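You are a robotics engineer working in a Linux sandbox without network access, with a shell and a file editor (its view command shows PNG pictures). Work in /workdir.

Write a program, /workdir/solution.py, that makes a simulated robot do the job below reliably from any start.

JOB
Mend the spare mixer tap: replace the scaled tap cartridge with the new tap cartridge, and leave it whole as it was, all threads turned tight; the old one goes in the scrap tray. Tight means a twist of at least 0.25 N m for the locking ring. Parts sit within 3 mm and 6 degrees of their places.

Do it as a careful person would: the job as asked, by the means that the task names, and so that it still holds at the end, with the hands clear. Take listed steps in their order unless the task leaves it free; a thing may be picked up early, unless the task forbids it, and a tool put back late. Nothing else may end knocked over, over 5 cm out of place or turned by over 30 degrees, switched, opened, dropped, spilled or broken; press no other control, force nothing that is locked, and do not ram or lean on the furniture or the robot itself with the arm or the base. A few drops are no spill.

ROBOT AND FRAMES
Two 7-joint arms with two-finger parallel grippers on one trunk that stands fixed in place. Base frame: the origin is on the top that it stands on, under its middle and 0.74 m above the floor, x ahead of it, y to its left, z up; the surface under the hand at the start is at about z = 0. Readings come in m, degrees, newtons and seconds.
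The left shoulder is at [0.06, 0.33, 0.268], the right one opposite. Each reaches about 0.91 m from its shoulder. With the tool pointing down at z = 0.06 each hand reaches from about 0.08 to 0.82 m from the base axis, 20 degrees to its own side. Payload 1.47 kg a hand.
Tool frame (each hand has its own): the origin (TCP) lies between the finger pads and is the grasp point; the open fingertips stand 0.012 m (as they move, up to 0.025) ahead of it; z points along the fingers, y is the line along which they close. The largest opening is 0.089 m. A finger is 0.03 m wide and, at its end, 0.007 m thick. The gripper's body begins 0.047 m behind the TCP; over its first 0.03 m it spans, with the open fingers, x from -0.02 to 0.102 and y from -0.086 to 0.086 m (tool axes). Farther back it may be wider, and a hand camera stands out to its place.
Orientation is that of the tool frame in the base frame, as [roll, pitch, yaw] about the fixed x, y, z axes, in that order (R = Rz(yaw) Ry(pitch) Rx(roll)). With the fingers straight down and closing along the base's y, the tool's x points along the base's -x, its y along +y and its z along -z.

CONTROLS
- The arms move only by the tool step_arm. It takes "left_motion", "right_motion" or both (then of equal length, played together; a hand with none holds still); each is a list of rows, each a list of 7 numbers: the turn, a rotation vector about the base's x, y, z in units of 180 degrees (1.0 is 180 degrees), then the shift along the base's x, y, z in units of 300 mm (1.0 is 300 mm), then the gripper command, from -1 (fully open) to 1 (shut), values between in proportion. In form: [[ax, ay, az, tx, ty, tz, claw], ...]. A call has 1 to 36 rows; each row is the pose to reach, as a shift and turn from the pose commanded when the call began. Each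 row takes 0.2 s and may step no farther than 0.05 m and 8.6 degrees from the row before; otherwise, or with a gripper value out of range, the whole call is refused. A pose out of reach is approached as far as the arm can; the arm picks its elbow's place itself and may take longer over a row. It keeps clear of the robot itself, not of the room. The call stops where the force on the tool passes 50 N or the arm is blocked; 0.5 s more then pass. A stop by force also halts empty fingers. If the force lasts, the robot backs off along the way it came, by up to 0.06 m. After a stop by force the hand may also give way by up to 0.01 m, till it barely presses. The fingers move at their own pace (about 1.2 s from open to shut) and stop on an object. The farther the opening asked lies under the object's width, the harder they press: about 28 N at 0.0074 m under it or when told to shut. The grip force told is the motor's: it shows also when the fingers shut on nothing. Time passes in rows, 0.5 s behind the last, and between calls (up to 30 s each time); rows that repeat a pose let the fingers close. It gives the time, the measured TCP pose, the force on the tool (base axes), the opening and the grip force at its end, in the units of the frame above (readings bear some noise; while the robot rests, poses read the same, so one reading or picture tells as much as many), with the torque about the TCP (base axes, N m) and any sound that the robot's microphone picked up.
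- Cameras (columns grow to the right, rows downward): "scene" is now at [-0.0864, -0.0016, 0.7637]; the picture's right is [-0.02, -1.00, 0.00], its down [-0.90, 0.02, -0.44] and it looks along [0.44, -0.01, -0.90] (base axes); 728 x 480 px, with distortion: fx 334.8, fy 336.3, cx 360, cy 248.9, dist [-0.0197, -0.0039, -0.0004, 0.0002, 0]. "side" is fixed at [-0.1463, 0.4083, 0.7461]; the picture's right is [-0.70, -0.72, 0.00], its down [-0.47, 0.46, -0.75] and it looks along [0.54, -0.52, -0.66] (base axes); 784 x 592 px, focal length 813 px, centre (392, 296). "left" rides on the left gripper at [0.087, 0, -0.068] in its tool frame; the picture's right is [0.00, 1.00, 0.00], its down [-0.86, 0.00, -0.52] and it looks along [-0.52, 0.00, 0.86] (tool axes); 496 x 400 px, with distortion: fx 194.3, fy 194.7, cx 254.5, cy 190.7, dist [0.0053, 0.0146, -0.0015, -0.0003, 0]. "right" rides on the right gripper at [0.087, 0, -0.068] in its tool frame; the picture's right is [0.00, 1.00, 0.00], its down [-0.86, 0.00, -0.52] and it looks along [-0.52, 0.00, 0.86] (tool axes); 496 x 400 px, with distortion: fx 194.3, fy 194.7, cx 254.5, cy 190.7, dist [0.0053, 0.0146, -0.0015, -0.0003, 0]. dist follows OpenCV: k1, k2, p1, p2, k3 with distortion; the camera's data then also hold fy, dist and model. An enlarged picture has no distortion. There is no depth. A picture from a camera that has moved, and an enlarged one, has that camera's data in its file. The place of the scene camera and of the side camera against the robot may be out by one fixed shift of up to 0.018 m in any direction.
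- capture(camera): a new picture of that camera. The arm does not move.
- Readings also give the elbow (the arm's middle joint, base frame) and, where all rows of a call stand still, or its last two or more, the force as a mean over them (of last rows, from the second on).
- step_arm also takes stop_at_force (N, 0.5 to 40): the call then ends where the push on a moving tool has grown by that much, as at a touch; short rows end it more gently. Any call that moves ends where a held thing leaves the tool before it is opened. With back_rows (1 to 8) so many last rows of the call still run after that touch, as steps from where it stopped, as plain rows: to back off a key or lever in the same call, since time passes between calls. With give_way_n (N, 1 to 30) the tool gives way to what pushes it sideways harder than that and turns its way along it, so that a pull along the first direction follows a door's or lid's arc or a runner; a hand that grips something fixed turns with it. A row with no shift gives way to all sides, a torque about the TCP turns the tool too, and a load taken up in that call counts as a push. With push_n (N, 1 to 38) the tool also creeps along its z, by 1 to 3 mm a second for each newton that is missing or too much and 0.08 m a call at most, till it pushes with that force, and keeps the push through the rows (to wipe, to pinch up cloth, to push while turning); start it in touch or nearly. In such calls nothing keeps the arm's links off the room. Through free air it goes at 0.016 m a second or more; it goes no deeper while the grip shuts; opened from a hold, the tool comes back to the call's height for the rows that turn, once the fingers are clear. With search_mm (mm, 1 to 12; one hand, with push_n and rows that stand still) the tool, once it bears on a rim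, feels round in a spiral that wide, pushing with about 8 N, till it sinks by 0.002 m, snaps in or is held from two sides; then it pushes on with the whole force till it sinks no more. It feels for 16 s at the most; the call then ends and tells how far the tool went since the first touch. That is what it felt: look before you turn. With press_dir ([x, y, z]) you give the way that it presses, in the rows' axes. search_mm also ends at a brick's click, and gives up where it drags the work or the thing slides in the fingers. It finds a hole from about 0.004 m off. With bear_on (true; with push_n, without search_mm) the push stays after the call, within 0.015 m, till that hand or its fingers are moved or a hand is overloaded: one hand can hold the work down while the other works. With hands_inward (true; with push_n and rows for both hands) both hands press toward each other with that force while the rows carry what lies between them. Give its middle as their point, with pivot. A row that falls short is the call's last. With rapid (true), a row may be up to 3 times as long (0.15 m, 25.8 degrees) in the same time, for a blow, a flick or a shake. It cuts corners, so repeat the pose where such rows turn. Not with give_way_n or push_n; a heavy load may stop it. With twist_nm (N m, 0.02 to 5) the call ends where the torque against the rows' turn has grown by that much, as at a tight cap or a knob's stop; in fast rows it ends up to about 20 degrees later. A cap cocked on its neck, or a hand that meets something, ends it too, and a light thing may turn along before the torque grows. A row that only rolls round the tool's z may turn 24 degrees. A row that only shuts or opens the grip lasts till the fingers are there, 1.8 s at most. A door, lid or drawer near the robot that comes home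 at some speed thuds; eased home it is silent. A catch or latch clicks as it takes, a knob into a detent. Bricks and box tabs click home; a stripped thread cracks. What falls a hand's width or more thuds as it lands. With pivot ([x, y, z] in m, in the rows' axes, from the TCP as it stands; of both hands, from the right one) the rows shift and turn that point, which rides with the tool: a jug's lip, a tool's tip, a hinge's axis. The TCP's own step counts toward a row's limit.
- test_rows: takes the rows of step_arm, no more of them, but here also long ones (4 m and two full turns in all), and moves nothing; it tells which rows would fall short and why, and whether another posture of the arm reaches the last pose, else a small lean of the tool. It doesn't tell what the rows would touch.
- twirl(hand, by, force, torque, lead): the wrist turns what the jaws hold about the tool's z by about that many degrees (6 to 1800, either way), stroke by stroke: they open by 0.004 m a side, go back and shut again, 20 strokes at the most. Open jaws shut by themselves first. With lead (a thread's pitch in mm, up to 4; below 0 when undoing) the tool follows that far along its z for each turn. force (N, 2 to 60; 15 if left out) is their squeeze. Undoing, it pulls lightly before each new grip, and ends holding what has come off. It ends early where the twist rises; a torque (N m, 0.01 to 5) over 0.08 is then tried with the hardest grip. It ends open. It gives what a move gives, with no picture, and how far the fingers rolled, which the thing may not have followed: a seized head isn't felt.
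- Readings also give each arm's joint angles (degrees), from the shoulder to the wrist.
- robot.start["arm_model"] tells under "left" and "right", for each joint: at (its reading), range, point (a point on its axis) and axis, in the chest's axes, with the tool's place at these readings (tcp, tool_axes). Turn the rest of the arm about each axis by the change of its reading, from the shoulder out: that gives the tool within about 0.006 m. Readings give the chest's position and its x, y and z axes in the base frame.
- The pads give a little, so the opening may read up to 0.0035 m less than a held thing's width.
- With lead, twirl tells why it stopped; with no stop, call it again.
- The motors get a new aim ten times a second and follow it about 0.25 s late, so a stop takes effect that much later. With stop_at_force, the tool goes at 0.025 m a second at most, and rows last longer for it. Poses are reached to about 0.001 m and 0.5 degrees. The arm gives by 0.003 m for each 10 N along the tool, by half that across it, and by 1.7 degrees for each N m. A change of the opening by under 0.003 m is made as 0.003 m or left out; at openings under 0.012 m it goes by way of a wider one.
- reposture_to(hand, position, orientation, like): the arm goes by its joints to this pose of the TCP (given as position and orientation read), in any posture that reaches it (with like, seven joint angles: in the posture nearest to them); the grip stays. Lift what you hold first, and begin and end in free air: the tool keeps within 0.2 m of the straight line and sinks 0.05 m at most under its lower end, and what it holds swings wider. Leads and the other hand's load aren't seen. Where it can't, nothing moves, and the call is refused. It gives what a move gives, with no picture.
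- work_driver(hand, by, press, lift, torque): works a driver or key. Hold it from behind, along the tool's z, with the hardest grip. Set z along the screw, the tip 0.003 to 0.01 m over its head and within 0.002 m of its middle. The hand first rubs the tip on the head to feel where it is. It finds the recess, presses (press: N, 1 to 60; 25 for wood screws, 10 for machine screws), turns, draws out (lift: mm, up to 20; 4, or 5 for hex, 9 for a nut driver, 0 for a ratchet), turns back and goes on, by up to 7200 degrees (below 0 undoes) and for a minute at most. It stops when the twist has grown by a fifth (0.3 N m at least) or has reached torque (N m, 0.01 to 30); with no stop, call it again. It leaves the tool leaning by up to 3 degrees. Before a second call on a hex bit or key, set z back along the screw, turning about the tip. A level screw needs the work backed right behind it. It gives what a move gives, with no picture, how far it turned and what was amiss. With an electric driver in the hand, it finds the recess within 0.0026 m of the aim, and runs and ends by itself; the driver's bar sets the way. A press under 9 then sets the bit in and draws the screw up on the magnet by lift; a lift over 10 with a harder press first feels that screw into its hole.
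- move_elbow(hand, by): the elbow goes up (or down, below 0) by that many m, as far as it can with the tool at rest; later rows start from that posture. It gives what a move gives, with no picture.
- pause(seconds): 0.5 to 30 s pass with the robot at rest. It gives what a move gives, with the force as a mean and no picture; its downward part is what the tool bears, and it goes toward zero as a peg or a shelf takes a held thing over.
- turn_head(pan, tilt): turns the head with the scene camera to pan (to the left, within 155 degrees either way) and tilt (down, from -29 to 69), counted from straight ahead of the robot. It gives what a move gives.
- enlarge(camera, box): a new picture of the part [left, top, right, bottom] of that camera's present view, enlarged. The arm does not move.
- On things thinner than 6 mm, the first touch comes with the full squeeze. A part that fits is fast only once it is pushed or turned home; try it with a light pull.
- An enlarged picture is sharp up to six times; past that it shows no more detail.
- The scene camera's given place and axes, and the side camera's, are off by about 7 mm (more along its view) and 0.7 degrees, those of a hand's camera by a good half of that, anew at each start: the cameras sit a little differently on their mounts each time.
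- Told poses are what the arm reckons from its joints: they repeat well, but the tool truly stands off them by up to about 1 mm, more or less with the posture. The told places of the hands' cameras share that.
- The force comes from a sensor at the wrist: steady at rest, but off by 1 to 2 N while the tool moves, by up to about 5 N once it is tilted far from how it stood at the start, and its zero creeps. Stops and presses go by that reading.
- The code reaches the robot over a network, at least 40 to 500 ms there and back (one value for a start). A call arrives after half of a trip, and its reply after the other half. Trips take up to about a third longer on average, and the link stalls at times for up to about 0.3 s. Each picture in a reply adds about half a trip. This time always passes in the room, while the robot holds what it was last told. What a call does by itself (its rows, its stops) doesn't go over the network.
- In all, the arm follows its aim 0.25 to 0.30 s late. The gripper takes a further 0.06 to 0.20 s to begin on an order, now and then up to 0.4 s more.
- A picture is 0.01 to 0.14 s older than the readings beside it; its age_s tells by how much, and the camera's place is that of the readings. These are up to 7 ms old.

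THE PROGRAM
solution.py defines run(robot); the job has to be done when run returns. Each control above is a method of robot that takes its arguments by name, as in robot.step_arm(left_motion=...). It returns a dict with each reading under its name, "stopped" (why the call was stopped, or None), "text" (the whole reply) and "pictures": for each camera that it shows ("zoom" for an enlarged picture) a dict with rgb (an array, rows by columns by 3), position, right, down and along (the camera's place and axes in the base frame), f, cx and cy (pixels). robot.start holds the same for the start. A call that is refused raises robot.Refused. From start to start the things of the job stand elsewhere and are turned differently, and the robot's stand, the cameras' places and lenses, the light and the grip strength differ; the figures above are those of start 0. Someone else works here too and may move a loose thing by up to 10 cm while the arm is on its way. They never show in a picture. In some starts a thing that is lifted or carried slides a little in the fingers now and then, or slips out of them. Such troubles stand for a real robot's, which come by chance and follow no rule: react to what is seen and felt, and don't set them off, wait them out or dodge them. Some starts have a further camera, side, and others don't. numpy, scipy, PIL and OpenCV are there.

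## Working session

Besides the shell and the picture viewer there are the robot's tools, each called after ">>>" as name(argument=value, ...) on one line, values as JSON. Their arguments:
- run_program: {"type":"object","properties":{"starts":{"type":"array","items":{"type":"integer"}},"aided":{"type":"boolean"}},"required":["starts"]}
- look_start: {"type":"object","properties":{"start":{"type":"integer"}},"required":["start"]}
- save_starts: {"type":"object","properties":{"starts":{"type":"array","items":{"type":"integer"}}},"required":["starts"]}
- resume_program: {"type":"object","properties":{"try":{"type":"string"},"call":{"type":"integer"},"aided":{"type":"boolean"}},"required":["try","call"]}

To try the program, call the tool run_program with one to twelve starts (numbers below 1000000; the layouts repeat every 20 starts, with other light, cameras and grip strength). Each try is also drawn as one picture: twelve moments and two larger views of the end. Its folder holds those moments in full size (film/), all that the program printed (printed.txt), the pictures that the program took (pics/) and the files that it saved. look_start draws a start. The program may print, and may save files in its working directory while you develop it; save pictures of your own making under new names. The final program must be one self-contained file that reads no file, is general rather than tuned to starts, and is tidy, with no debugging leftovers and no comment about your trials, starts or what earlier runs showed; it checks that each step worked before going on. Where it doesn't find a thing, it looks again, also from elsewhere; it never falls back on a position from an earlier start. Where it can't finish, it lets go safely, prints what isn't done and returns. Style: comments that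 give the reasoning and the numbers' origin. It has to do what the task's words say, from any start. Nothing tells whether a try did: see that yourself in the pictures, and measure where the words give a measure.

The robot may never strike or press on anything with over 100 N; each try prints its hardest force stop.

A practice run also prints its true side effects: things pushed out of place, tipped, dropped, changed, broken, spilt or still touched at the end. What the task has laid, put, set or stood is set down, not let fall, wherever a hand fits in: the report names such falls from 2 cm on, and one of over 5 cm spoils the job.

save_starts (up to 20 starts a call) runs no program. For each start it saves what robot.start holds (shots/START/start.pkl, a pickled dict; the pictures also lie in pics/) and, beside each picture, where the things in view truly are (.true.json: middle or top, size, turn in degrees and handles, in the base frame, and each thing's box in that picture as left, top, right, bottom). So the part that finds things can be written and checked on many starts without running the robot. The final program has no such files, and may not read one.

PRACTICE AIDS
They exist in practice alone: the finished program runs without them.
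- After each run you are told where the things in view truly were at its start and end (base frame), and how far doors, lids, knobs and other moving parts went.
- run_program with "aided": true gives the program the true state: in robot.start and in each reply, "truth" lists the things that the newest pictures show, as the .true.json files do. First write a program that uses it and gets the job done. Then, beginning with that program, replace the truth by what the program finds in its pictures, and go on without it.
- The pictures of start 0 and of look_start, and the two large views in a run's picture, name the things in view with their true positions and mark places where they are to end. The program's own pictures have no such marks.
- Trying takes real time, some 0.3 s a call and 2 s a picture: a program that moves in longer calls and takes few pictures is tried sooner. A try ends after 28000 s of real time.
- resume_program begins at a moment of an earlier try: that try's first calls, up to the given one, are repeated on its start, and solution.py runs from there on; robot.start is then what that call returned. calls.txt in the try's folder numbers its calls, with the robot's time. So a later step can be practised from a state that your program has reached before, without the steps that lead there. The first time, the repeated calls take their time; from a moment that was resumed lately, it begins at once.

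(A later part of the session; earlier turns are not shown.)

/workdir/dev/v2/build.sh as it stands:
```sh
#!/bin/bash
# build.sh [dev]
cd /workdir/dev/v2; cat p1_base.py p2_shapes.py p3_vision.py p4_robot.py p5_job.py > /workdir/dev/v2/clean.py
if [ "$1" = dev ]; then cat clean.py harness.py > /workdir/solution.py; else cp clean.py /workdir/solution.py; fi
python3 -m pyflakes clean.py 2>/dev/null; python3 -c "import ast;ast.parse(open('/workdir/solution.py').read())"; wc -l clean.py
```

```bash
cd /workdir/dev/v3; wc -l p*.py; cat build.sh; cat p1_base.py p2_shapes.py
```

```text
  140 p1_base.py
  334 p2_shapes.py
  155 p3_vision.py
  209 p4_robot.py
  237 p5_scene.py
  285 p6_scout.py
  551 p7_job.py
 1911 total
#!/bin/bash
# build.sh [dev [extra.py]]
cd /workdir/dev/v3; cat p[1-7]_*.py > clean.py
if [ "$1" = dev ]; then cat clean.py harness.py $2 > /workdir/solution.py; else cp clean.py /workdir/solution.py; fi
python3 -m pyflakes clean.py 2>/dev/null; python3 -c "import ast;ast.parse(open('/workdir/solution.py').read())"; wc -l clean.py; awk 'length>120{print "long",FNR}' clean.py
"""Replace the cartridge of a mixer tap.

The handle, the dome cover, the locking ring and the old cartridge come off in that order, and
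the parts go back on in reverse with the new cartridge. The left hand does the work. The right
one holds the loose-standing tap down while parts are pulled off, and helps to turn over a part
that has fallen on its head. Things are found by matching their known shapes to pictures, and
are measured again just before each grip. A step that goes wrong is taken up again from what a
new look shows.
"""
import functools
import heapq
import itertools
from collections import namedtuple

import cv2
import numpy as np
from scipy import ndimage
from scipy.optimize import least_squares
from scipy.spatial.transform import Rotation


class Mishap(Exception):
    """A step went wrong; it may be tried again after a new look."""


class Failed(Exception):
    """The job cannot go on."""


# ------------------------------------------------------------------ geometry
# Metres and degrees throughout; only the shapes are written in millimetres.

MM = 0.001
AHEAD, LEFT, UP = np.eye(3)
STILL = np.zeros(3)


def wrap(angle):
    return (angle + 180) % 360 - 180


def heading(azimuth):
    return np.array([np.cos(np.radians(azimuth)), np.sin(np.radians(azimuth)), 0])


def bearing(vector):
    return float(np.degrees(np.arctan2(vector[1], vector[0])))


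def length(vectors):
    return np.linalg.norm(vectors, axis=-1)


def apart(a, b):
    """Distance as seen from above."""
    return length((a - b)[..., :2])


def at(xy, z):
    return np.array([xy[0], xy[1], z])


def turn(axis, angle):
    return Rotation.from_rotvec(np.asarray(axis, float) * angle, degrees=True).as_matrix()


def pointing_down(azimuth):
    """Tool axes with the fingers down and the hand camera out toward this azimuth."""
    return np.column_stack([heading(azimuth), heading(azimuth - 90), -UP])


def grid(centre, reach, step):
    """Level square of points round a centre."""
    line = np.arange(-round(reach / step), round(reach / step) + 1) * step
    return centre + np.stack(np.meshgrid(line, line, [0]), -1).reshape(-1, 3)


class Pose:
    """A frame: its axes as columns, and its origin. Called on points, it carries them outward."""

    def __init__(self, rot, pos=STILL):
        self.rot, self.pos = rot, pos

    def __matmul__(self, other):
        return Pose(self.rot @ other.rot, self.rot @ other.pos + self.pos)

    def __call__(self, points):
        return points @ self.rot.T + self.pos

    def inverse(self):
        return Pose(self.rot.T, -self.pos @ self.rot)

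    def shifted(self, shift):
        return Pose(self.rot, self.pos + shift)

    def raised_to(self, height):
        return Pose(self.rot, at(self.pos, max(height, self.pos[2])))

    def turn_to(self, other):
        """Rotation vector, in the outer frame, that gives this frame the other's axes."""
        return Rotation.from_matrix(other.rot @ self.rot.T).as_rotvec(degrees=True)

    def is_near(self, other, distance, angle):
        return length(other.pos - self.pos) < distance and length(self.turn_to(other)) < angle

    @property
    def yaw(self):
        return bearing(self.rot[:, 0])

    @property
    def tilt(self):
        """Angle between the z axis and straight up."""
        return float(np.degrees(np.arccos(np.clip(self.rot[2, 2], -1, 1))))

    @property
    def plain(self):
        """Whether the z axis points straight up, straight down or level."""
        return abs(self.tilt - 90 * round(self.tilt / 90)) < 0.1

    @property
    def lean(self):
        """Of a tool: the rotation vector that swings its fingers out from straight down."""
        return heading(bearing(self.rot[:, 2]) - 90) * (180 - self.tilt)

    @property
    def plumb_yaw(self):
        """Of a tool: its yaw once the fingers are swung back to straight down."""
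        return bearing(turn(self.lean, -1) @ self.rot[:, 0])

    def back(self, distance):
        """Of a tool: drawn back along its fingers."""
        return self.shifted(-distance * self.rot[:, 2])


def upright(pos=STILL, yaw=0.0):
    return Pose(turn(UP, yaw), pos)


def yaws(start, stop, step):
    return [upright(yaw=yaw) for yaw in np.arange(start, stop, step)]


# -------------------------------------------------------------------- shapes
# Sizes are measured in enlarged pictures of the things, and checked against the finger gap.

# Colours as (log red/green, log blue/green, tolerance). Such ratios hardly change with the light.
COLOURS = {
    "green": (-0.16, -0.15, 0.14), "red": (0.90, -0.09, 0.45), "blue": (-0.50, 0.45, 0.50),
    "grey": (0.06, -0.04, 0.17), "brass": (0.27, -0.86, 0.32), "scale": (0.14, -0.26, 0.22),
}


def circle(r, z, y=0.0, count=12):
    """Points on a level circle."""
    angle = np.arange(count) * 2 * np.pi / count
    return np.column_stack([r * np.cos(angle), y + r * np.sin(angle), np.full(count, z)])


class Shape:
    """A rigid thing as a camera sees it: edges, solids and patches of colour."""

    def __init__(self, in_sight=0.4):
        self.in_sight = in_sight    # the share of its edges that a view must show for a full score
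        self.edges = []     # (points, tangents, weight): edges fixed on the thing
        self.rods = []      # (start, end, radius, bore, weight): solid, with sides that show as edges
        self.boxes = []     # (low corner, high corner): solid
        self.patches = []   # (colour, points)
        self.skins = {}

    def rim(self, r, z, weight=1.0, y=0.0):
        count = int(np.clip(2 * r, 10, 36))
        tangents = np.cross(UP, circle(1, 0, count=count))
        self.edges.append((circle(r, z, y, count) * MM, tangents, weight))
        return self

    def line(self, start, end, weight=1.0):
        along = np.subtract(end, start)
        points = start + np.linspace(0.06, 0.94, 14)[:, None] * along
        self.edges.append((points * MM, np.tile(along / length(along), (14, 1)), weight))
        return self

    def frame(self, corners, weight=1.0):
        for start, end in zip(corners, np.roll(corners, 1, axis=0)):
            self.line(start, end, weight)
        return self

    def rod(self, start, end, r, weight=1.0, bore=0.0):
        self.rods.append((np.multiply(start, MM), np.multiply(end, MM), r * MM, bore * MM, weight))
        return self

    def wall(self, r, bottom, top, weight=1.0, bore=0.0):
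        return self.rod((0, 0, bottom), (0, 0, top), r, weight, bore)

    def box(self, low, high):
        self.boxes.append((np.multiply(low, MM), np.multiply(high, MM)))
        return self

    def patch(self, colour, *points):
        self.patches.append((colour, np.vstack(points) * MM))
        return self

    def add(self, other, height):
        """Stack another shape on the same axis."""
        lift = UP * height
        self.edges += [(points + lift, tangents, weight) for points, tangents, weight in other.edges]
        self.rods += [(start + lift, end + lift, *rest) for start, end, *rest in other.rods]
        self.boxes += [(low + lift, high + lift) for low, high in other.boxes]
        self.patches += [(colour, points + lift) for colour, points in other.patches]
        return self

    def middle(self):
        points = np.vstack([edge[0] for edge in self.edges])
        return (points.min(0) + points.max(0)) / 2

    def extent(self):
        return length(np.ptp(np.vstack([edge[0] for edge in self.edges]), axis=0))

    def skin(self, step=0.004):
        """Points on the surfaces of the solids, at most step apart."""
        def spread(low, high):
            return np.linspace(low, high, int(np.ceil(length(np.atleast_1d(high - low)) / step)) + 1)
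        if step not in self.skins:
            points = []
            for (low, high), face in itertools.product(self.boxes, range(3)):
                lines = [[a, b] if k == face else spread(a, b) for k, (a, b) in enumerate(zip(low, high))]
                points.append(np.stack(np.meshgrid(*lines), -1).reshape(-1, 3))
            for start, end, r, bore, _ in self.rods:
                axes = Rotation.align_vectors([end - start], [UP])[0].as_matrix()
                hoop = circle(1, 0, count=int(np.ceil(2 * np.pi * r / step)) + 3) @ axes.T
                points += [middle + hoop * r for middle in spread(start, end)]
                points += [middle + hoop * inner for middle in (start, end) for inner in spread(bore, r)]
            self.skins[step] = np.vstack(points)
        return self.skins[step]

    def resting(self, rot):
        """The pose with these axes that has the middle over the origin and the lowest point at height 0."""
        return Pose(rot, -at(rot @ self.middle, (self.skin() @ rot[2]).min()))

    def touches(self, points, margin):
        """Whether any point comes this near to one of the boxes."""
        return any(((points > low - margin) & (points < high + margin)).all(-1).any() for low, high in self.boxes)

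    def outline(self, eye):
        """Edge points, their tangents and weights, with the rods' sides as seen from eye."""
        edges = list(self.edges)
        for start, end, r, _, weight in self.rods:
            axis = (end - start) / length(end - start)
            toward = eye - start - axis * ((eye - start) @ axis)
            if weight and length(toward) > r:
                graze = np.degrees(np.arccos(r / length(toward)))
                count = int(np.clip(length(end - start) / 0.003, 4, 14))
                middle = start + np.linspace(0.1, 0.9, count)[:, None] * (end - start)
                for side in (graze, -graze):
                    out = turn(axis, side) @ toward * r / length(toward)
                    edges.append((middle + out, np.tile(axis, (count, 1)), weight))
        return (np.vstack([edge[0] for edge in edges]), np.vstack([edge[1] for edge in edges]),
                np.concatenate([np.full(len(edge[0]), edge[2]) for edge in edges]))

    def hides(self, points, eye):
        """Which points have a solid between them and the eye.

        Each ray is cut to the stretches that lie inside a solid: one for a box, and for a rod one
        on either side of its bore. The solids are taken a little small, so that they do not hide
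        their own edges.
        """
        shrink, rays = 0.2 * MM, eye - points + 1e-9
        stretches = []
        for low, high in self.boxes:
            cuts = np.sort([(low + shrink - points) / rays, (high - shrink - points) / rays], axis=0)
            stretches.append((cuts[0].max(-1), cuts[1].min(-1)))
        for start, end, r, bore, _ in self.rods:
            axis = (end - start) / length(end - start)
            ends = [(start - points) @ axis + shrink, (end - points) @ axis - shrink]
            enter, leave = np.sort(ends / (rays @ axis), axis=0)
            out, across = np.cross(points - start, axis), np.cross(rays, axis)
            rate = (across ** 2).sum(-1)
            nearest = -(out * across).sum(-1) / rate
            outer, inner = (np.sqrt(np.maximum(nearest ** 2 - ((out ** 2).sum(-1) - radius ** 2) / rate, 0))
                            for radius in (r - shrink, bore + shrink))
            for near, far in ((nearest - outer, nearest - inner), (nearest + inner, nearest + outer)):
                stretches.append((np.maximum(near, enter), np.minimum(far, leave)))
        first = 1.5 * MM / length(rays)
        return np.any([np.maximum(enter, first) < np.minimum(leave, 1) for enter, leave in stretches], axis=0)


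def handle_shape():
    """x runs along the lever; the blue dot lies to its left."""
    shape = Shape(0.6).wall(22, 0, 27.4, 0.5).wall(18.6, 27, 31, 0)
    shape.rim(21.7, 0.2, 0.5).rim(22, 27.4).rim(18.6, 31).rim(7.3, 0, 1.5)
    shape.rim(2.5, 31, 2, y=8).rim(2.5, 31, 2, y=-8)
    for half, tip, levels in ((10, 89, (23, 28.4)), (8.5, 87.5, (21.4, 30))):      # the lever is chamfered
        shape.box((18, -half, levels[0]), (tip, half, levels[1]))
        for z in levels:
            shape.line((22, half, z), (86, half, z), 0.7).line((22, -half, z), (86, -half, z), 0.7)
            shape.line((tip, -6, z), (tip, 6, z), 0.3)
    shape.patch("grey", circle(14, 31), circle(14, 0))
    return shape.patch("blue", (0, 8, 31)).patch("red", (0, -8, 31))


def dome_shape():
    shape = Shape(0.6).wall(27.5, 0, 22.8, 0.5, bore=24.5).wall(26.1, 22, 26, 0, bore=23)
    shape.wall(25, 25.5, 26.5, 0, bore=13.1).wall(21, 25.5, 27.6, 0, bore=13.1)
    shape.rim(27.4, 0.2, 0.6).rim(27.5, 22.8, 0.5).rim(26.1, 26).rim(13.1, 27.6, 1.5).rim(13.1, 25.8)
    return shape.patch("grey", circle(18, 28), circle(18, 25))


def ring_shape():
    shape = Shape(0.6).wall(24, 0, 16.5, bore=20.6).wall(22, 15, 18, 0, bore=12.6)
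    shape.rim(24, 0).rim(24, 16.5, 0.5).rim(23.2, 17.6, 0.5).rim(12.6, 18).rim(20.6, 0).rim(12.6, 15, 0.5)
    return shape.patch("brass", circle(18.5, 18), circle(24, 8), circle(17, 15))


def cartridge_shape(body, head):
    shape = Shape(0.6).wall(16, 0, 2, 0).wall(17.5, 1, 37).wall(12, 36, 52.5).wall(10, 52, 54, 0).wall(4.5, 53, 74.4)
    shape.rim(16, 0).rim(17.5, 1.2, 0.5).rim(17.5, 3.7, 0.7).rim(17.5, 6.2, 0.7).rim(17.5, 37)
    shape.rim(12, 37.5).rim(12, 52.5).rim(11, 54.2).rim(4.5, 74.5, 2).rim(3, 76)
    shape.patch(body, circle(17.5, 15), circle(17.5, 28), circle(15, 37))
    return shape.patch(head, circle(8.5, 54), circle(12, 47))


def body_shape():
    """The bare tap on its block; x runs along the spout."""
    shape = Shape().box((-60, -60, 0), (120, 60, 36))
    for z, weight in ((36, 1.0), (0, 0.4)):
        shape.frame([(-60, -60, z), (120, -60, z), (120, 60, z), (-60, 60, z)], weight)
    shape.wall(27.5, 36, 132.3, 0.7).wall(20.6, 132, 146.8)
    shape.rim(30, 41, 0.7).rim(27.5, 132.3).rim(20.6, 134).rim(20.6, 146.8).rim(18.5, 147.6)
    shape.rod((27, 0, 78), (100, 0, 94), 11.4).rod((108, 0, 80), (108, 0, 107), 12, 0)
    return shape.patch("brass", circle(20.6, 141))


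def tray_shape(colour):
    shape = Shape().frame([(100, 100, 12), (100, -100, 12), (-100, -100, 12), (-100, 100, 12)])
    for low, high in ((-100, -93), (93, 100)):
        shape.box((low, -100, 0), (high, 100, 12)).box((-100, low, 0), (100, high, 12))
    return shape.patch(colour, grid(UP * 4, 80, 40))


def leaflet_shape():
    """A board that leans back along y from its foot edge, with its prop behind."""
    shape = Shape().frame([(-210, 0, 0), (210, 0, 0), (210, 135, 265), (-210, 135, 265)])
    for share in np.linspace(0.01, 1, 27):
        shape.box((-210, 135 * share, 265 * share - 10), (210, 193, 265 * share))
    return shape.patch("grey", [(x, 135 * s, 265 * s) for x in (-195, 0, 195) for s in (0.05, 0.5, 0.95)])


def posts_shape():
    """The robot's own posts: those of the two arms, and that of the head, which leans back."""
    shape = Shape().wall(45, 0, 60, 0).box((0, -25, 0), (90, 25, 60)).rod((0, 0, 60), (-150, 0, 500), 25, 0)
    return shape.rod((60, 330, 0), (60, 330, 340), 70, 0).rod((60, -330, 0), (60, -330, 340), 70, 0)


def fingertips(gap):
    """How far the fingertips stand ahead of the TCP: they swing forward as they close."""
    return np.interp(gap, [0.024, 0.043, 0.055, 0.073, 0.089], [24.6, 23.4, 21.7, 17.5, 12]) * MM


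@functools.cache
def hand_shape(gap, camera=True):
    """The gripper in its tool frame: fingers, knuckles, linkage, body, wrist and camera."""
    half, tip = gap / 2 / MM, fingertips(gap) / MM
    shape = Shape()
    for side in (1, -1):
        for width, outer, back, front in ((15, 9, -20, tip), (15, 14, -20, tip - 18), (18, 30, -42, tip - 38)):
            low, high = sorted([side * half, side * (half + outer)])
            shape.box((-width, low, back), (width, high, front))
    shape.box((-20, -52 - 0.78 * half, -85), (20, 52 + 0.78 * half, -45)).box((-20, -49, -85), (35, 49, -47))
    shape.box((-35, -49, -160), (35, 49, -85)).box((-54, -16, -115), (-30, 16, -78)).wall(48, -300, -160, 0)
    return shape.box((0, -20, -97), (107, 20, -63)) if camera else shape


def tap_shape(parts):
    shape = body_shape()
    for part in parts:
        shape.add(part.shape, part.seat)
    return shape


PARTS_TRAY, SCRAP_TRAY = tray_shape("green"), tray_shape("red")
LEAFLET, POSTS = leaflet_shape(), posts_shape()
TRAY_FLOOR, BLOCK_TOP = 0.004, 0.036


# --------------------------------------------------------------------- parts

OPEN = 0.089        # the largest finger gap
SLACK = 0.018       # how much wider than a part the fingers open
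CAMERA = np.array([0.087, 0, -0.068])       # in the tool frame

FITTING, STANDING, CARRYING = range(3)      # what a grip is good for


class Grip(namedtuple("Grip", "pose width use cost")):
    """A tool pose, the finger gap there, what the grip is good for, and how much it is disliked."""

    def moved(self, by, cost=0.0):
        return self._replace(pose=by @ self.pose, cost=self.cost + cost)


@functools.cache
def hand_points(width):
    """Points on the gripper, both shut on this width and, unless that is nil, opened from it."""
    return np.vstack([hand_shape(gap).skin(0.012) for gap in (width, width and min(width + SLACK, OPEN))])


class Part:
    """A part of the tap; its origin is the middle of its bottom.

    width   the finger gap in the square grip from above, with which it is fitted
    reach   height of the TCP in that grip; the fingertips stay 2 to 4 mm clear of the table,
            or of the cartridge's shoulder
    seat    height of the part's bottom on the whole tap
    entry   height of its bottom when it can first touch the tap on its way down
    holds   (point, width, lines to close along), for gripping it when it has fallen
    """

    def __init__(self, name, shape, height, width, reach, seat, entry, holds, is_round=True):
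        self.name, self.shape, self.height, self.width, self.reach = name, shape, height, width, reach
        self.seat, self.entry, self.holds, self.is_round = seat, entry, holds, is_round

    def square_grip(self, azimuth):
        return Grip(Pose(pointing_down(azimuth), UP * self.reach), self.width, FITTING, 0.0)

    def square_grips(self):
        azimuths = range(0, 360, 15) if self.is_round else (0, 180, 15, -15, 165, 195)     # past the lever
        return [self.square_grip(azimuth) for azimuth in azimuths]

    def other_grips(self):
        """From all round each hold, deep and shallow, with the middle or the edge of the pads.

        The part can be stood up from a grip that keeps the hand above its bottom. Failing that, a
        grip from well below leaves its top free for the other hand.
        """
        grips = []
        for point, width, lines in self.holds:
            for line, angle, depth, aside in itertools.product(lines, range(0, 360, 15), (4, 10, 16), (0, 9, -9)):
                along = turn(line, angle) @ (AHEAD if line[2] else UP)
                rot = np.column_stack([np.cross(line, along), line, along])
                pose = Pose(rot, (point + rot @ (aside, 0, depth)) * MM).back(fingertips(width))
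                skin = pose.inverse()(self.shape.skin(0.006))
                if any(hand_shape(width + more).touches(skin, 0.002) for more in (0.006, SLACK)):
                    continue
                stands = length(pose.lean) < 50 and pose(hand_points(width))[:, 2].min() > 0.002
                cost = 1.5 + 0.003 * length(pose.lean) if stands else 2.5 + 0.04 * max(0, pose.tilt - 60)
                sight = pose(CAMERA) - self.shape.middle
                cost += 0.6 * (abs(sight[2]) > 0.87 * length(sight))    # seen end-on, its tilt cannot be told
                cost += 0.06 * abs(aside) - 0.02 * depth
                grips.append(Grip(pose, width, STANDING if stands else CARRYING, cost))
        return grips

    def stances(self, rolls, pitches=(0,)):
        """The part rolled about its x axis and pitched, at every 15 degrees of yaw, on a floor at height 0."""
        rots = []
        for roll, pitch in itertools.product(rolls, (0,) if self.is_round else pitches):
            # A round part's yaw counts only as far as its axis leans over.
            count = 24 * np.sin(np.radians(roll)) + 0.5 if self.is_round else 24
            rots += [turn(UP, yaw) @ turn(LEFT, pitch) @ turn(AHEAD, roll)
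                     for yaw in np.linspace(0, 360, max(int(np.ceil(count)), 0), endpoint=False)]
        return [self.shape.resting(rot) for rot in rots]


RADIAL = [heading(azimuth) for azimuth in range(0, 360, 15)]
HANDLE = Part("tap handle", handle_shape(), 0.031, 0.0435, 0.026, 0.166, 0.188, is_round=False,
              holds=[((0, 0, 13), 0.0435, RADIAL), ((0, 0, 15), 0.031, [UP, -UP]),
                     ((44, 0, 26), 0.02, [LEFT, -LEFT]), ((60, 0, 26), 0.02, [LEFT, -LEFT])])
DOME = Part("dome cover", dome_shape(), 0.028, 0.0548, 0.0255, 0.134, 0.156, [((0, 0, 11), 0.0548, RADIAL)])
RING = Part("locking ring", ring_shape(), 0.018, 0.0476, 0.0245, 0.137, 0.156, [((0, 0, 8), 0.0476, RADIAL)])
OLD, NEW = (Part(name, cartridge_shape(*colours), 0.076, 0.024, 0.065, 0.112, 0.148,
                 [((0, 0, 22), 0.035, RADIAL), ((0, 0, 38), 0.076, [UP, -UP])])
            for name, colours in (("scaled cartridge", ("scale", "scale")), ("new cartridge", ("blue", "grey"))))
```

```bash
cd /workdir/dev/v3; cat p3_vision.py p4_robot.py
```

```text
# -------------------------------------------------------------------- vision
# A thing is found by laying its shape over a picture: the score is high where the picture has
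# edges along the shape's edges and the right colours on its patches. A true match scores 0.4
# to 1, chance stays under 0.3.

Match = namedtuple("Match", "pose score")
NO_MATCH = Match(None, 0.0)


def sliding(by, yaw=0.0, rise=0.0):
    """The moves, as (shift, turn), by which a standing thing's pose may be off."""
    moves = [(AHEAD * by, STILL), (LEFT * by, STILL)]
    return moves + [(STILL, UP * yaw)] * bool(yaw) + [(UP * rise, STILL)] * bool(rise)


def tumbling(by, angle, axes=(AHEAD, LEFT, UP)):
    """The same for a thing that may lie any way."""
    return sliding(by, rise=by) + [(STILL, axis * angle) for axis in axes]


class View:
    """An undistorted picture with its camera, and the things known to stand in its way."""

    def __init__(self, name, rgb, f, centre, camera, screens):
        self.name, self.rgb = name, rgb.astype(np.float32)
        self.f, self.centre, self.camera, self.screens = f, np.array(centre), camera, screens
        self.size = np.array(rgb.shape[1::-1])
        self.maps = {}

    def pixels(self, points):
        seen = self.camera.inverse()(points)
        return seen[..., :2] / np.maximum(seen[..., 2:], MM) * self.f + self.centre

    def covers(self, points):
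        pixels = self.pixels(points)
        return ((pixels > 2) & (pixels < self.size - 3)).all(-1)

    def shows(self, points, also=()):
        """Which points are in the picture and not hidden."""
        shown = self.covers(points)
        for shape, pose in [*self.screens, *also]:
            local = pose.inverse()
            shown &= ~shape.hides(local(points), local(self.camera.pos))
        return shown

    def sample(self, image, points):
        """Values of a picture-sized array at a table of points; 0 outside the picture."""
        return cv2.remap(image, self.pixels(points).astype(np.float32), None, cv2.INTER_LINEAR)

    def hues(self):
        red, green, blue = cv2.split(np.log(cv2.GaussianBlur(self.rgb, (0, 0), 1) + 4))
        return np.dstack([red - green, blue - green])

    def colour(self, name):
        """1 where the picture has this colour, falling to 0 beyond its tolerance."""
        if name not in self.maps:
            off = length(self.hues() - COLOURS[name][:2]) / COLOURS[name][2]
            glare = self.rgb.max(-1) > 250      # a burnt-out pixel may be of any colour
            self.maps[name] = np.maximum(1 / (1 + off ** 4), 0.6 * glare).astype(np.float32)
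        return self.maps[name]

    def edges(self, blur):
        """Edge direction as a doubled angle, so that light-dark and dark-light count alike.

        Strength is taken against the neighbourhood, as chrome gives faint and glaring edges
        side by side. The floor of 0.04 keeps wood grain and picture noise from counting.
        """
        blur = 2 ** (round(2 * np.log2(max(blur, 0.8))) / 2)
        if blur not in self.maps:
            image = cv2.GaussianBlur(np.log(self.rgb + 20), (0, 0), blur)
            image = 2 * image - image.mean(-1, keepdims=True)     # hue counts double
            dy, dx = (slope * blur for slope in np.gradient(image, axis=(0, 1)))
            xx, yy, xy = (dx * dx).sum(-1), (dy * dy).sum(-1), (dx * dy).sum(-1)
            level = 0.3 * (xx + yy) + 1.2 * cv2.GaussianBlur(xx + yy, (0, 0), 2 * blur) + 0.04 ** 2
            self.maps[blur] = np.dstack([(xx - yy) / level, 2 * xy / level]).astype(np.float32)
        return self.maps[blur]

    def scorer(self, shape, pose, grain, judging=True, screened=True):
        """A function that rates poses near this one, with edges blurred to about grain.

        In judging, colours count too, and the scores of unlike poses can be compared.
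        """
        eye = pose.inverse()(self.camera.pos)
        scale = self.f / max(self.camera.inverse()(pose(shape.middle))[2], 0.05)

        def shown(local):
            return (self.shows if screened else self.covers)(pose(local))
        outline = shape.outline(eye)
        points, tangents, weights = (column[~shape.hides(outline[0], eye)] for column in outline)
        pixels, kept = self.pixels(pose(points)), shown(points)
        if kept.sum() < 25:
            return lambda rots, places: np.zeros(len(places))
        if judging:     # edges that fall together in the picture count once
            _, cells, counts = np.unique(pixels // (0.004 * scale) @ (1, 1e4), return_inverse=True, return_counts=True)
            weights = weights / counts[cells]
        # A few edges fit anywhere by chance, so a thing that shows few cannot score high.
        weights = weights * kept / (max(weights[kept].sum(), shape.in_sight * weights.sum()) + 4)
        step = self.pixels(pose(points + tangents * MM)) - pixels
        angle = 2 * np.arctan2(step[:, 1], step[:, 0])
        points, wanted = points[kept], (-np.column_stack([np.cos(angle), np.sin(angle)]) * weights[:, None])[kept]
        edges = self.edges(grain * scale)
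        patches = [(self.colour(name), spots[shown(spots) & ~shape.hides(spots, eye)])
                   for name, spots in shape.patches if judging]

        def score(rots, places):
            def placed(local):
                return local @ np.swapaxes(rots, -1, -2) + places[:, None]
            fit = np.einsum("pnk,nk->p", self.sample(edges, placed(points)), wanted)
            hues = [self.sample(image, placed(spots)).mean(1) for image, spots in patches if len(spots)]
            return fit * (0.25 + 0.75 * np.mean(hues, 0) if hues else 0.6)
        return score

    def refine(self, shape, pose, moves, coarse, fine):
        """Best pose nearby: clouds of poses shrink round their best members, on ever sharper edges."""
        random, pivot = np.random.default_rng(0), UP * shape.middle[2]
        moves = np.array([np.r_[shift, spin] for shift, spin in moves], float)
        for grain, width in zip(np.geomspace(coarse, fine, 3), (1, 0.5, 0.25)):
            score = self.scorer(shape, pose, grain, judging=False)
            middle, spread = np.zeros(len(moves)), np.eye(len(moves)) * width ** 2
            for _ in range(2 + len(moves)):
                cloud = random.multivariate_normal(middle, spread, 40 * len(moves))
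                cloud[0] = middle
                rots = Rotation.from_rotvec((cloud @ moves)[:, 3:], degrees=True).as_matrix() @ pose.rot
                places = pose(pivot) - rots @ pivot + (cloud @ moves)[:, :3]
                best = np.argsort(-score(rots, places), kind="stable")[:len(cloud) // 8]
                off = cloud[best] - middle
                middle, spread = cloud[best].mean(0), 0.8 * off.T @ off / len(best) + 0.1 * spread
            pose = Pose(rots[best[0]], places[best[0]])
        return Match(pose, float(self.scorer(shape, pose, fine)(pose.rot, pose.pos[None])[0]))

    def search(self, shape, stances, places, step, moves, fine=0.0003, keep=4):
        """Try every stance shifted to every place (step apart) and refine the best few; best first.

        The outline changes with the line of sight, so it is drawn anew for each tile of places
        that spans some 15 degrees of the view.
        """
        places = places[self.covers(places + stances[0](shape.middle))]
        if not len(places):
            return [NO_MATCH]
        span = max(0.09, 0.27 * length(places + stances[0].pos - self.camera.pos).min())
        tiles = np.unique((places - places.min(0)) // span, axis=0, return_inverse=True)[1].ravel()
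        rated = np.zeros((len(stances), len(places)))
        for (row, stance), tile in itertools.product(enumerate(stances), np.unique(tiles)):
            some = places[tiles == tile]
            score = self.scorer(shape, stance.shifted(some.mean(0)), step / 2, screened=not tiles.any())
            rated[row, tiles == tile] = score(stance.rot, some + stance.pos)
        found, rots = [], np.array([stance.rot for stance in stances])
        while len(found) < keep and rated.max() > 0:
            row, column = np.unravel_index(rated.argmax(), rated.shape)
            alike = np.einsum("rij,ij->r", rots, rots[row]) > 2.7      # within 30 degrees
            rated[np.ix_(alike, length(places - places[column]) < 2.5 * step)] = 0
            found.append(self.refine(shape, stances[row].shifted(places[column]), moves, max(step / 2, fine), fine))
        return sorted(found, key=lambda match: -match.score) or [NO_MATCH]


# --------------------------------------------------------------------- robot

GIVE = np.array([0.15, 0.15, 0.3]) * MM     # how far a hand that points down gives, per newton


class Rig:
    """The robot, with its latest readings and the sounds heard so far."""

    def __init__(self, robot):
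        self.robot, self.readings, self.sounds = robot, robot.start, []

    def call(self, control, **arguments):
        reply = getattr(self.robot, control)(**arguments)
        if "left_position" in reply:
            self.readings = reply
        self.sounds += [line for line in reply["text"].splitlines() if line.startswith("heard")]
        return reply


class Hand:
    """One arm's readings, plain moves and reach."""

    def __init__(self, rig, name):
        self.rig, self.name, self.side = rig, name, 1 if name == "left" else -1
        self.shoulder = np.array([0.06, 0.33 * self.side, 0.268])
        self.asked_gap = self.gap if self.read("finger_force") < 5 else 0.0
        self.tare()

    def read(self, what):
        return self.rig.readings[f"{self.name}_{what}"]

    @property
    def pose(self):
        rot = Rotation.from_euler("xyz", self.read("orientation"), degrees=True).as_matrix()
        return Pose(rot, np.array(self.read("position")))

    @property
    def gap(self):
        return self.read("finger_gap")

    def tare(self):
        """The wrist sensor's zero creeps, so it is taken anew just before each contact."""
        self.zero = np.r_[self.read("contact_force"), self.read("wrist_torque")]

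    @property
    def force(self):
        return self.read("contact_force") - self.zero[:3]

    @property
    def twist(self):
        return self.read("wrist_torque")[2] - self.zero[5]

    def row(self, shift, spin):
        claw = np.clip(1 - 2 * self.asked_gap / OPEN, -1, 1)
        return [float(value) for value in (*np.divide(spin, 180), *np.divide(shift, 0.3), claw)]

    def move(self, shift=STILL, spin=STILL, gap=None, step=0.035, rate=8, rest=0, **stops):
        """Shift and turn, step and rate to a row, then rest some rows. Tells why it stopped."""
        if gap is not None:
            self.asked_gap = gap
        count = int(np.clip(np.ceil(max(length(shift) / step, length(spin) / rate)), 1, 36 - rest))
        shares = np.minimum(np.arange(1, count + rest + 1) / count, 1)
        rows = [self.row(share * shift, share * spin) for share in shares]
        return self.rig.call("step_arm", **{self.name + "_motion": rows}, **stops)["stopped"]

    def go(self, pose, **how):
        return self.move(pose.pos - self.pose.pos, self.pose.turn_to(pose), **how)

    def settle(self, pose):
        """Work off the last millimetre, which a long move leaves."""
        for _ in range(3):
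            if not self.pose.is_near(pose, 0.8 * MM, 0.5):
                self.go(pose, rest=1)

    def yield_and_feed(self, rise):
        """Go up or down a little, and sideways as far as the work pushes the hand."""
        self.move(at(np.clip(self.force, -8, 8) * GIVE, rise), rest=2)
        return self.force[2]

    def load(self, push=0.0):
        """Move till the hand presses down with this force, and with none sideways."""
        for _ in range(6):
            excess = self.force - UP * push
            if length(excess) < 4:
                return
            self.move(np.clip(excess, -14, 14) * GIVE, rest=2)

    def azimuth(self, pos):
        return bearing(pos - self.shoulder)

    def wrist(self, pose):
        """In the arm model the wrist lies 0.247 m behind the TCP and 0.076 m off the tool's axis."""
        return pose(0.076 * heading(bearing(pose.inverse()(self.shoulder))) - 0.247 * UP)

    def forearm(self, pose):
        """Points under the forearm. It is 0.351 m long, the upper arm 0.298 m, and the elbow is up."""
        wrist = self.wrist(pose)
        span = length(wrist - self.shoulder)
        along = (span ** 2 + 0.298 ** 2 - 0.351 ** 2) / (2 * span)
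        elbow = self.shoulder + (wrist - self.shoulder) * along / span + UP * np.sqrt(max(0.298 ** 2 - along ** 2, 0))
        girth = np.vstack([circle(50, 0), circle(35, -35), (0, 0, -50)]) * MM
        return (np.linspace(wrist, elbow, 10)[:, None] + girth).reshape(-1, 3)

    def roll(self, pose):
        """The last joint's angle at a pose, give or take the elbow's swing."""
        return wrap(pose.plumb_yaw - self.azimuth(self.wrist(pose)))

    def strain(self, pose):
        """How ill a pose suits the arm, which spans 0.18 to 0.64 m from shoulder to wrist.

        A tool that leans outward comes in line with the forearm, where the wrist spins wildly.
        """
        roll, span = abs(self.roll(pose)), length(self.wrist(pose) - self.shoulder)
        if roll > 155 or not 0.18 < span < 0.64:
            return np.inf
        outward = pose.rot[:, 2] @ heading(self.azimuth(self.wrist(pose)))
        return 0.0003 * roll + 3 * max(0, 0.24 - span, span - 0.59) + max(0, outward - 0.3)

    def route(self, start, end, least=1):
        """Poses along a straight line, turning the way round that the last joint allows.

        They are near enough together for a plain turn to lead from each to the next.
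        """
        first = self.azimuth(self.wrist(start)) + self.side * self.read("joint angles")[6]
        first += wrap(start.plumb_yaw - first)
        sweep = self.azimuth(self.wrist(end)) + self.roll(end) - first
        piece = 170 if max(length(start.lean), length(end.lean)) < 10 else 60
        shares = np.linspace(0, 1, max(least, int(abs(sweep) // piece) + 1) + 1)[1:]
        return [Pose(turn(start.lean + share * (end.lean - start.lean), 1) @ pointing_down(first + share * sweep),
                     start.pos + share * (end.pos - start.pos)) for share in shares]

    def reaches(self, poses):
        """Whether the arm can go through these poses. Turns add up, also beyond half a turn."""
        rows, last = [], STILL
        for pose in poses:
            spin = self.pose.turn_to(pose)
            other_way = spin * (1 - 360 / max(length(spin), 1e-6))
            last = spin if length(spin - last) < length(other_way - last) else other_way
            rows.append(self.row(pose.pos - self.pose.pos, last))
        return "every row is in reach" in self.rig.call("test_rows", **{self.name + "_motion": rows})["text"]


class Eyes:
    """Takes views with the scene camera and the left hand's camera."""

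    def __init__(self, rig, hand):
        self.rig, self.hand = rig, hand
        self.wide = {name: rig.readings["pictures"][name] for name in ("scene", "left")}
        self.mount = hand.pose.inverse() @ self.told(self.wide["left"])
        self.fix = upright()      # how the hand camera sits against its told pose

    @staticmethod
    def told(picture):
        axes = np.column_stack([picture["right"], picture["down"], picture["along"]])
        return Pose(Rotation.from_matrix(axes).as_matrix(), np.array(picture["position"]))

    def view(self, name, picture, rgb, screens):
        camera = self.told(picture) @ self.fix if name == "left" else self.told(picture)
        return View(name, rgb, picture["f"], (picture["cx"], picture["cy"]), camera, screens)

    def look(self, name, screens=()):
        picture = self.wide[name] = self.rig.call("capture", camera=name)["pictures"][name]
        plain = np.array([[picture["f"], 0, picture["cx"]], [0, picture["f"], picture["cy"]], [0, 0, 1]])
        lens = plain.copy()
        lens[1, 1] = picture.get("fy", picture["f"])
        bend = cv2.initUndistortRectifyMap(lens, np.array(picture.get("dist", np.zeros(5)), float), None,
                                           plain, picture["rgb"].shape[1::-1], cv2.CV_32FC1)
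        rgb = cv2.remap(picture["rgb"], *bend, cv2.INTER_LINEAR, borderMode=cv2.BORDER_REPLICATE)
        return self.view(name, picture, rgb, screens)

    def zoom(self, name, point, size, screens=()):
        """An enlarged view, about size metres high, round a point."""
        wide = self.wide[name]
        camera = self.hand.pose @ self.mount @ self.fix if name == "left" else self.told(wide)
        seen = camera.inverse()(point)
        scale, bounds = wide["f"] / max(seen[2], 0.05), np.array(wide["rgb"].shape[1::-1])
        half = bounds * np.clip(size * scale / bounds[1], 1 / 6, 0.9) / 2     # sharp up to six times
        middle = np.clip(seen[:2] * scale + (wide["cx"], wide["cy"]), half, bounds - half)
        box = [int(value) for value in (*(middle - half), *(middle + half))]
        picture = self.rig.call("enlarge", camera=name, box=box)["pictures"]["zoom"]
        return self.view(name, picture, picture["rgb"], screens)

    def calibrate(self, sightings):
        """Correct the hand camera's pose so that several (view, pose) of the fitted handle agree.

        The camera is out by about 4 mm and 0.4 degrees, far more than the parts' play allows.
        Gives the tap's pose and the misfit that is left.
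        """
        marks = circle(20, 31, count=4) * MM

        def fix(x):
            return Pose(Rotation.from_rotvec(x[3:6], degrees=True).as_matrix(), x[:3] * MM)

        def handle(x):
            return upright(at(x[6:8] * MM, HANDLE.seat), x[8])

        def misfits(x):
            errors = []
            for view, pose in sightings:
                seen = view.camera.inverse()(pose(marks))
                due = (view.camera @ self.fix.inverse() @ fix(x)).inverse()(handle(x)(marks))
                errors.append((due * seen[:, 2:] / due[:, 2:] - seen)[:, :2] / (0.1 * MM))
            return np.r_[np.ravel(errors), x[:3] / 4, x[3:6] / 0.4]
        first = sightings[0][1]
        result = least_squares(misfits, np.r_[np.zeros(6), first.pos[:2] / MM, first.yaw])
        self.fix = fix(result.x)
        return handle(result.x).shifted(-UP * HANDLE.seat), np.std(result.fun[:-6]) * 0.1 * MM
```

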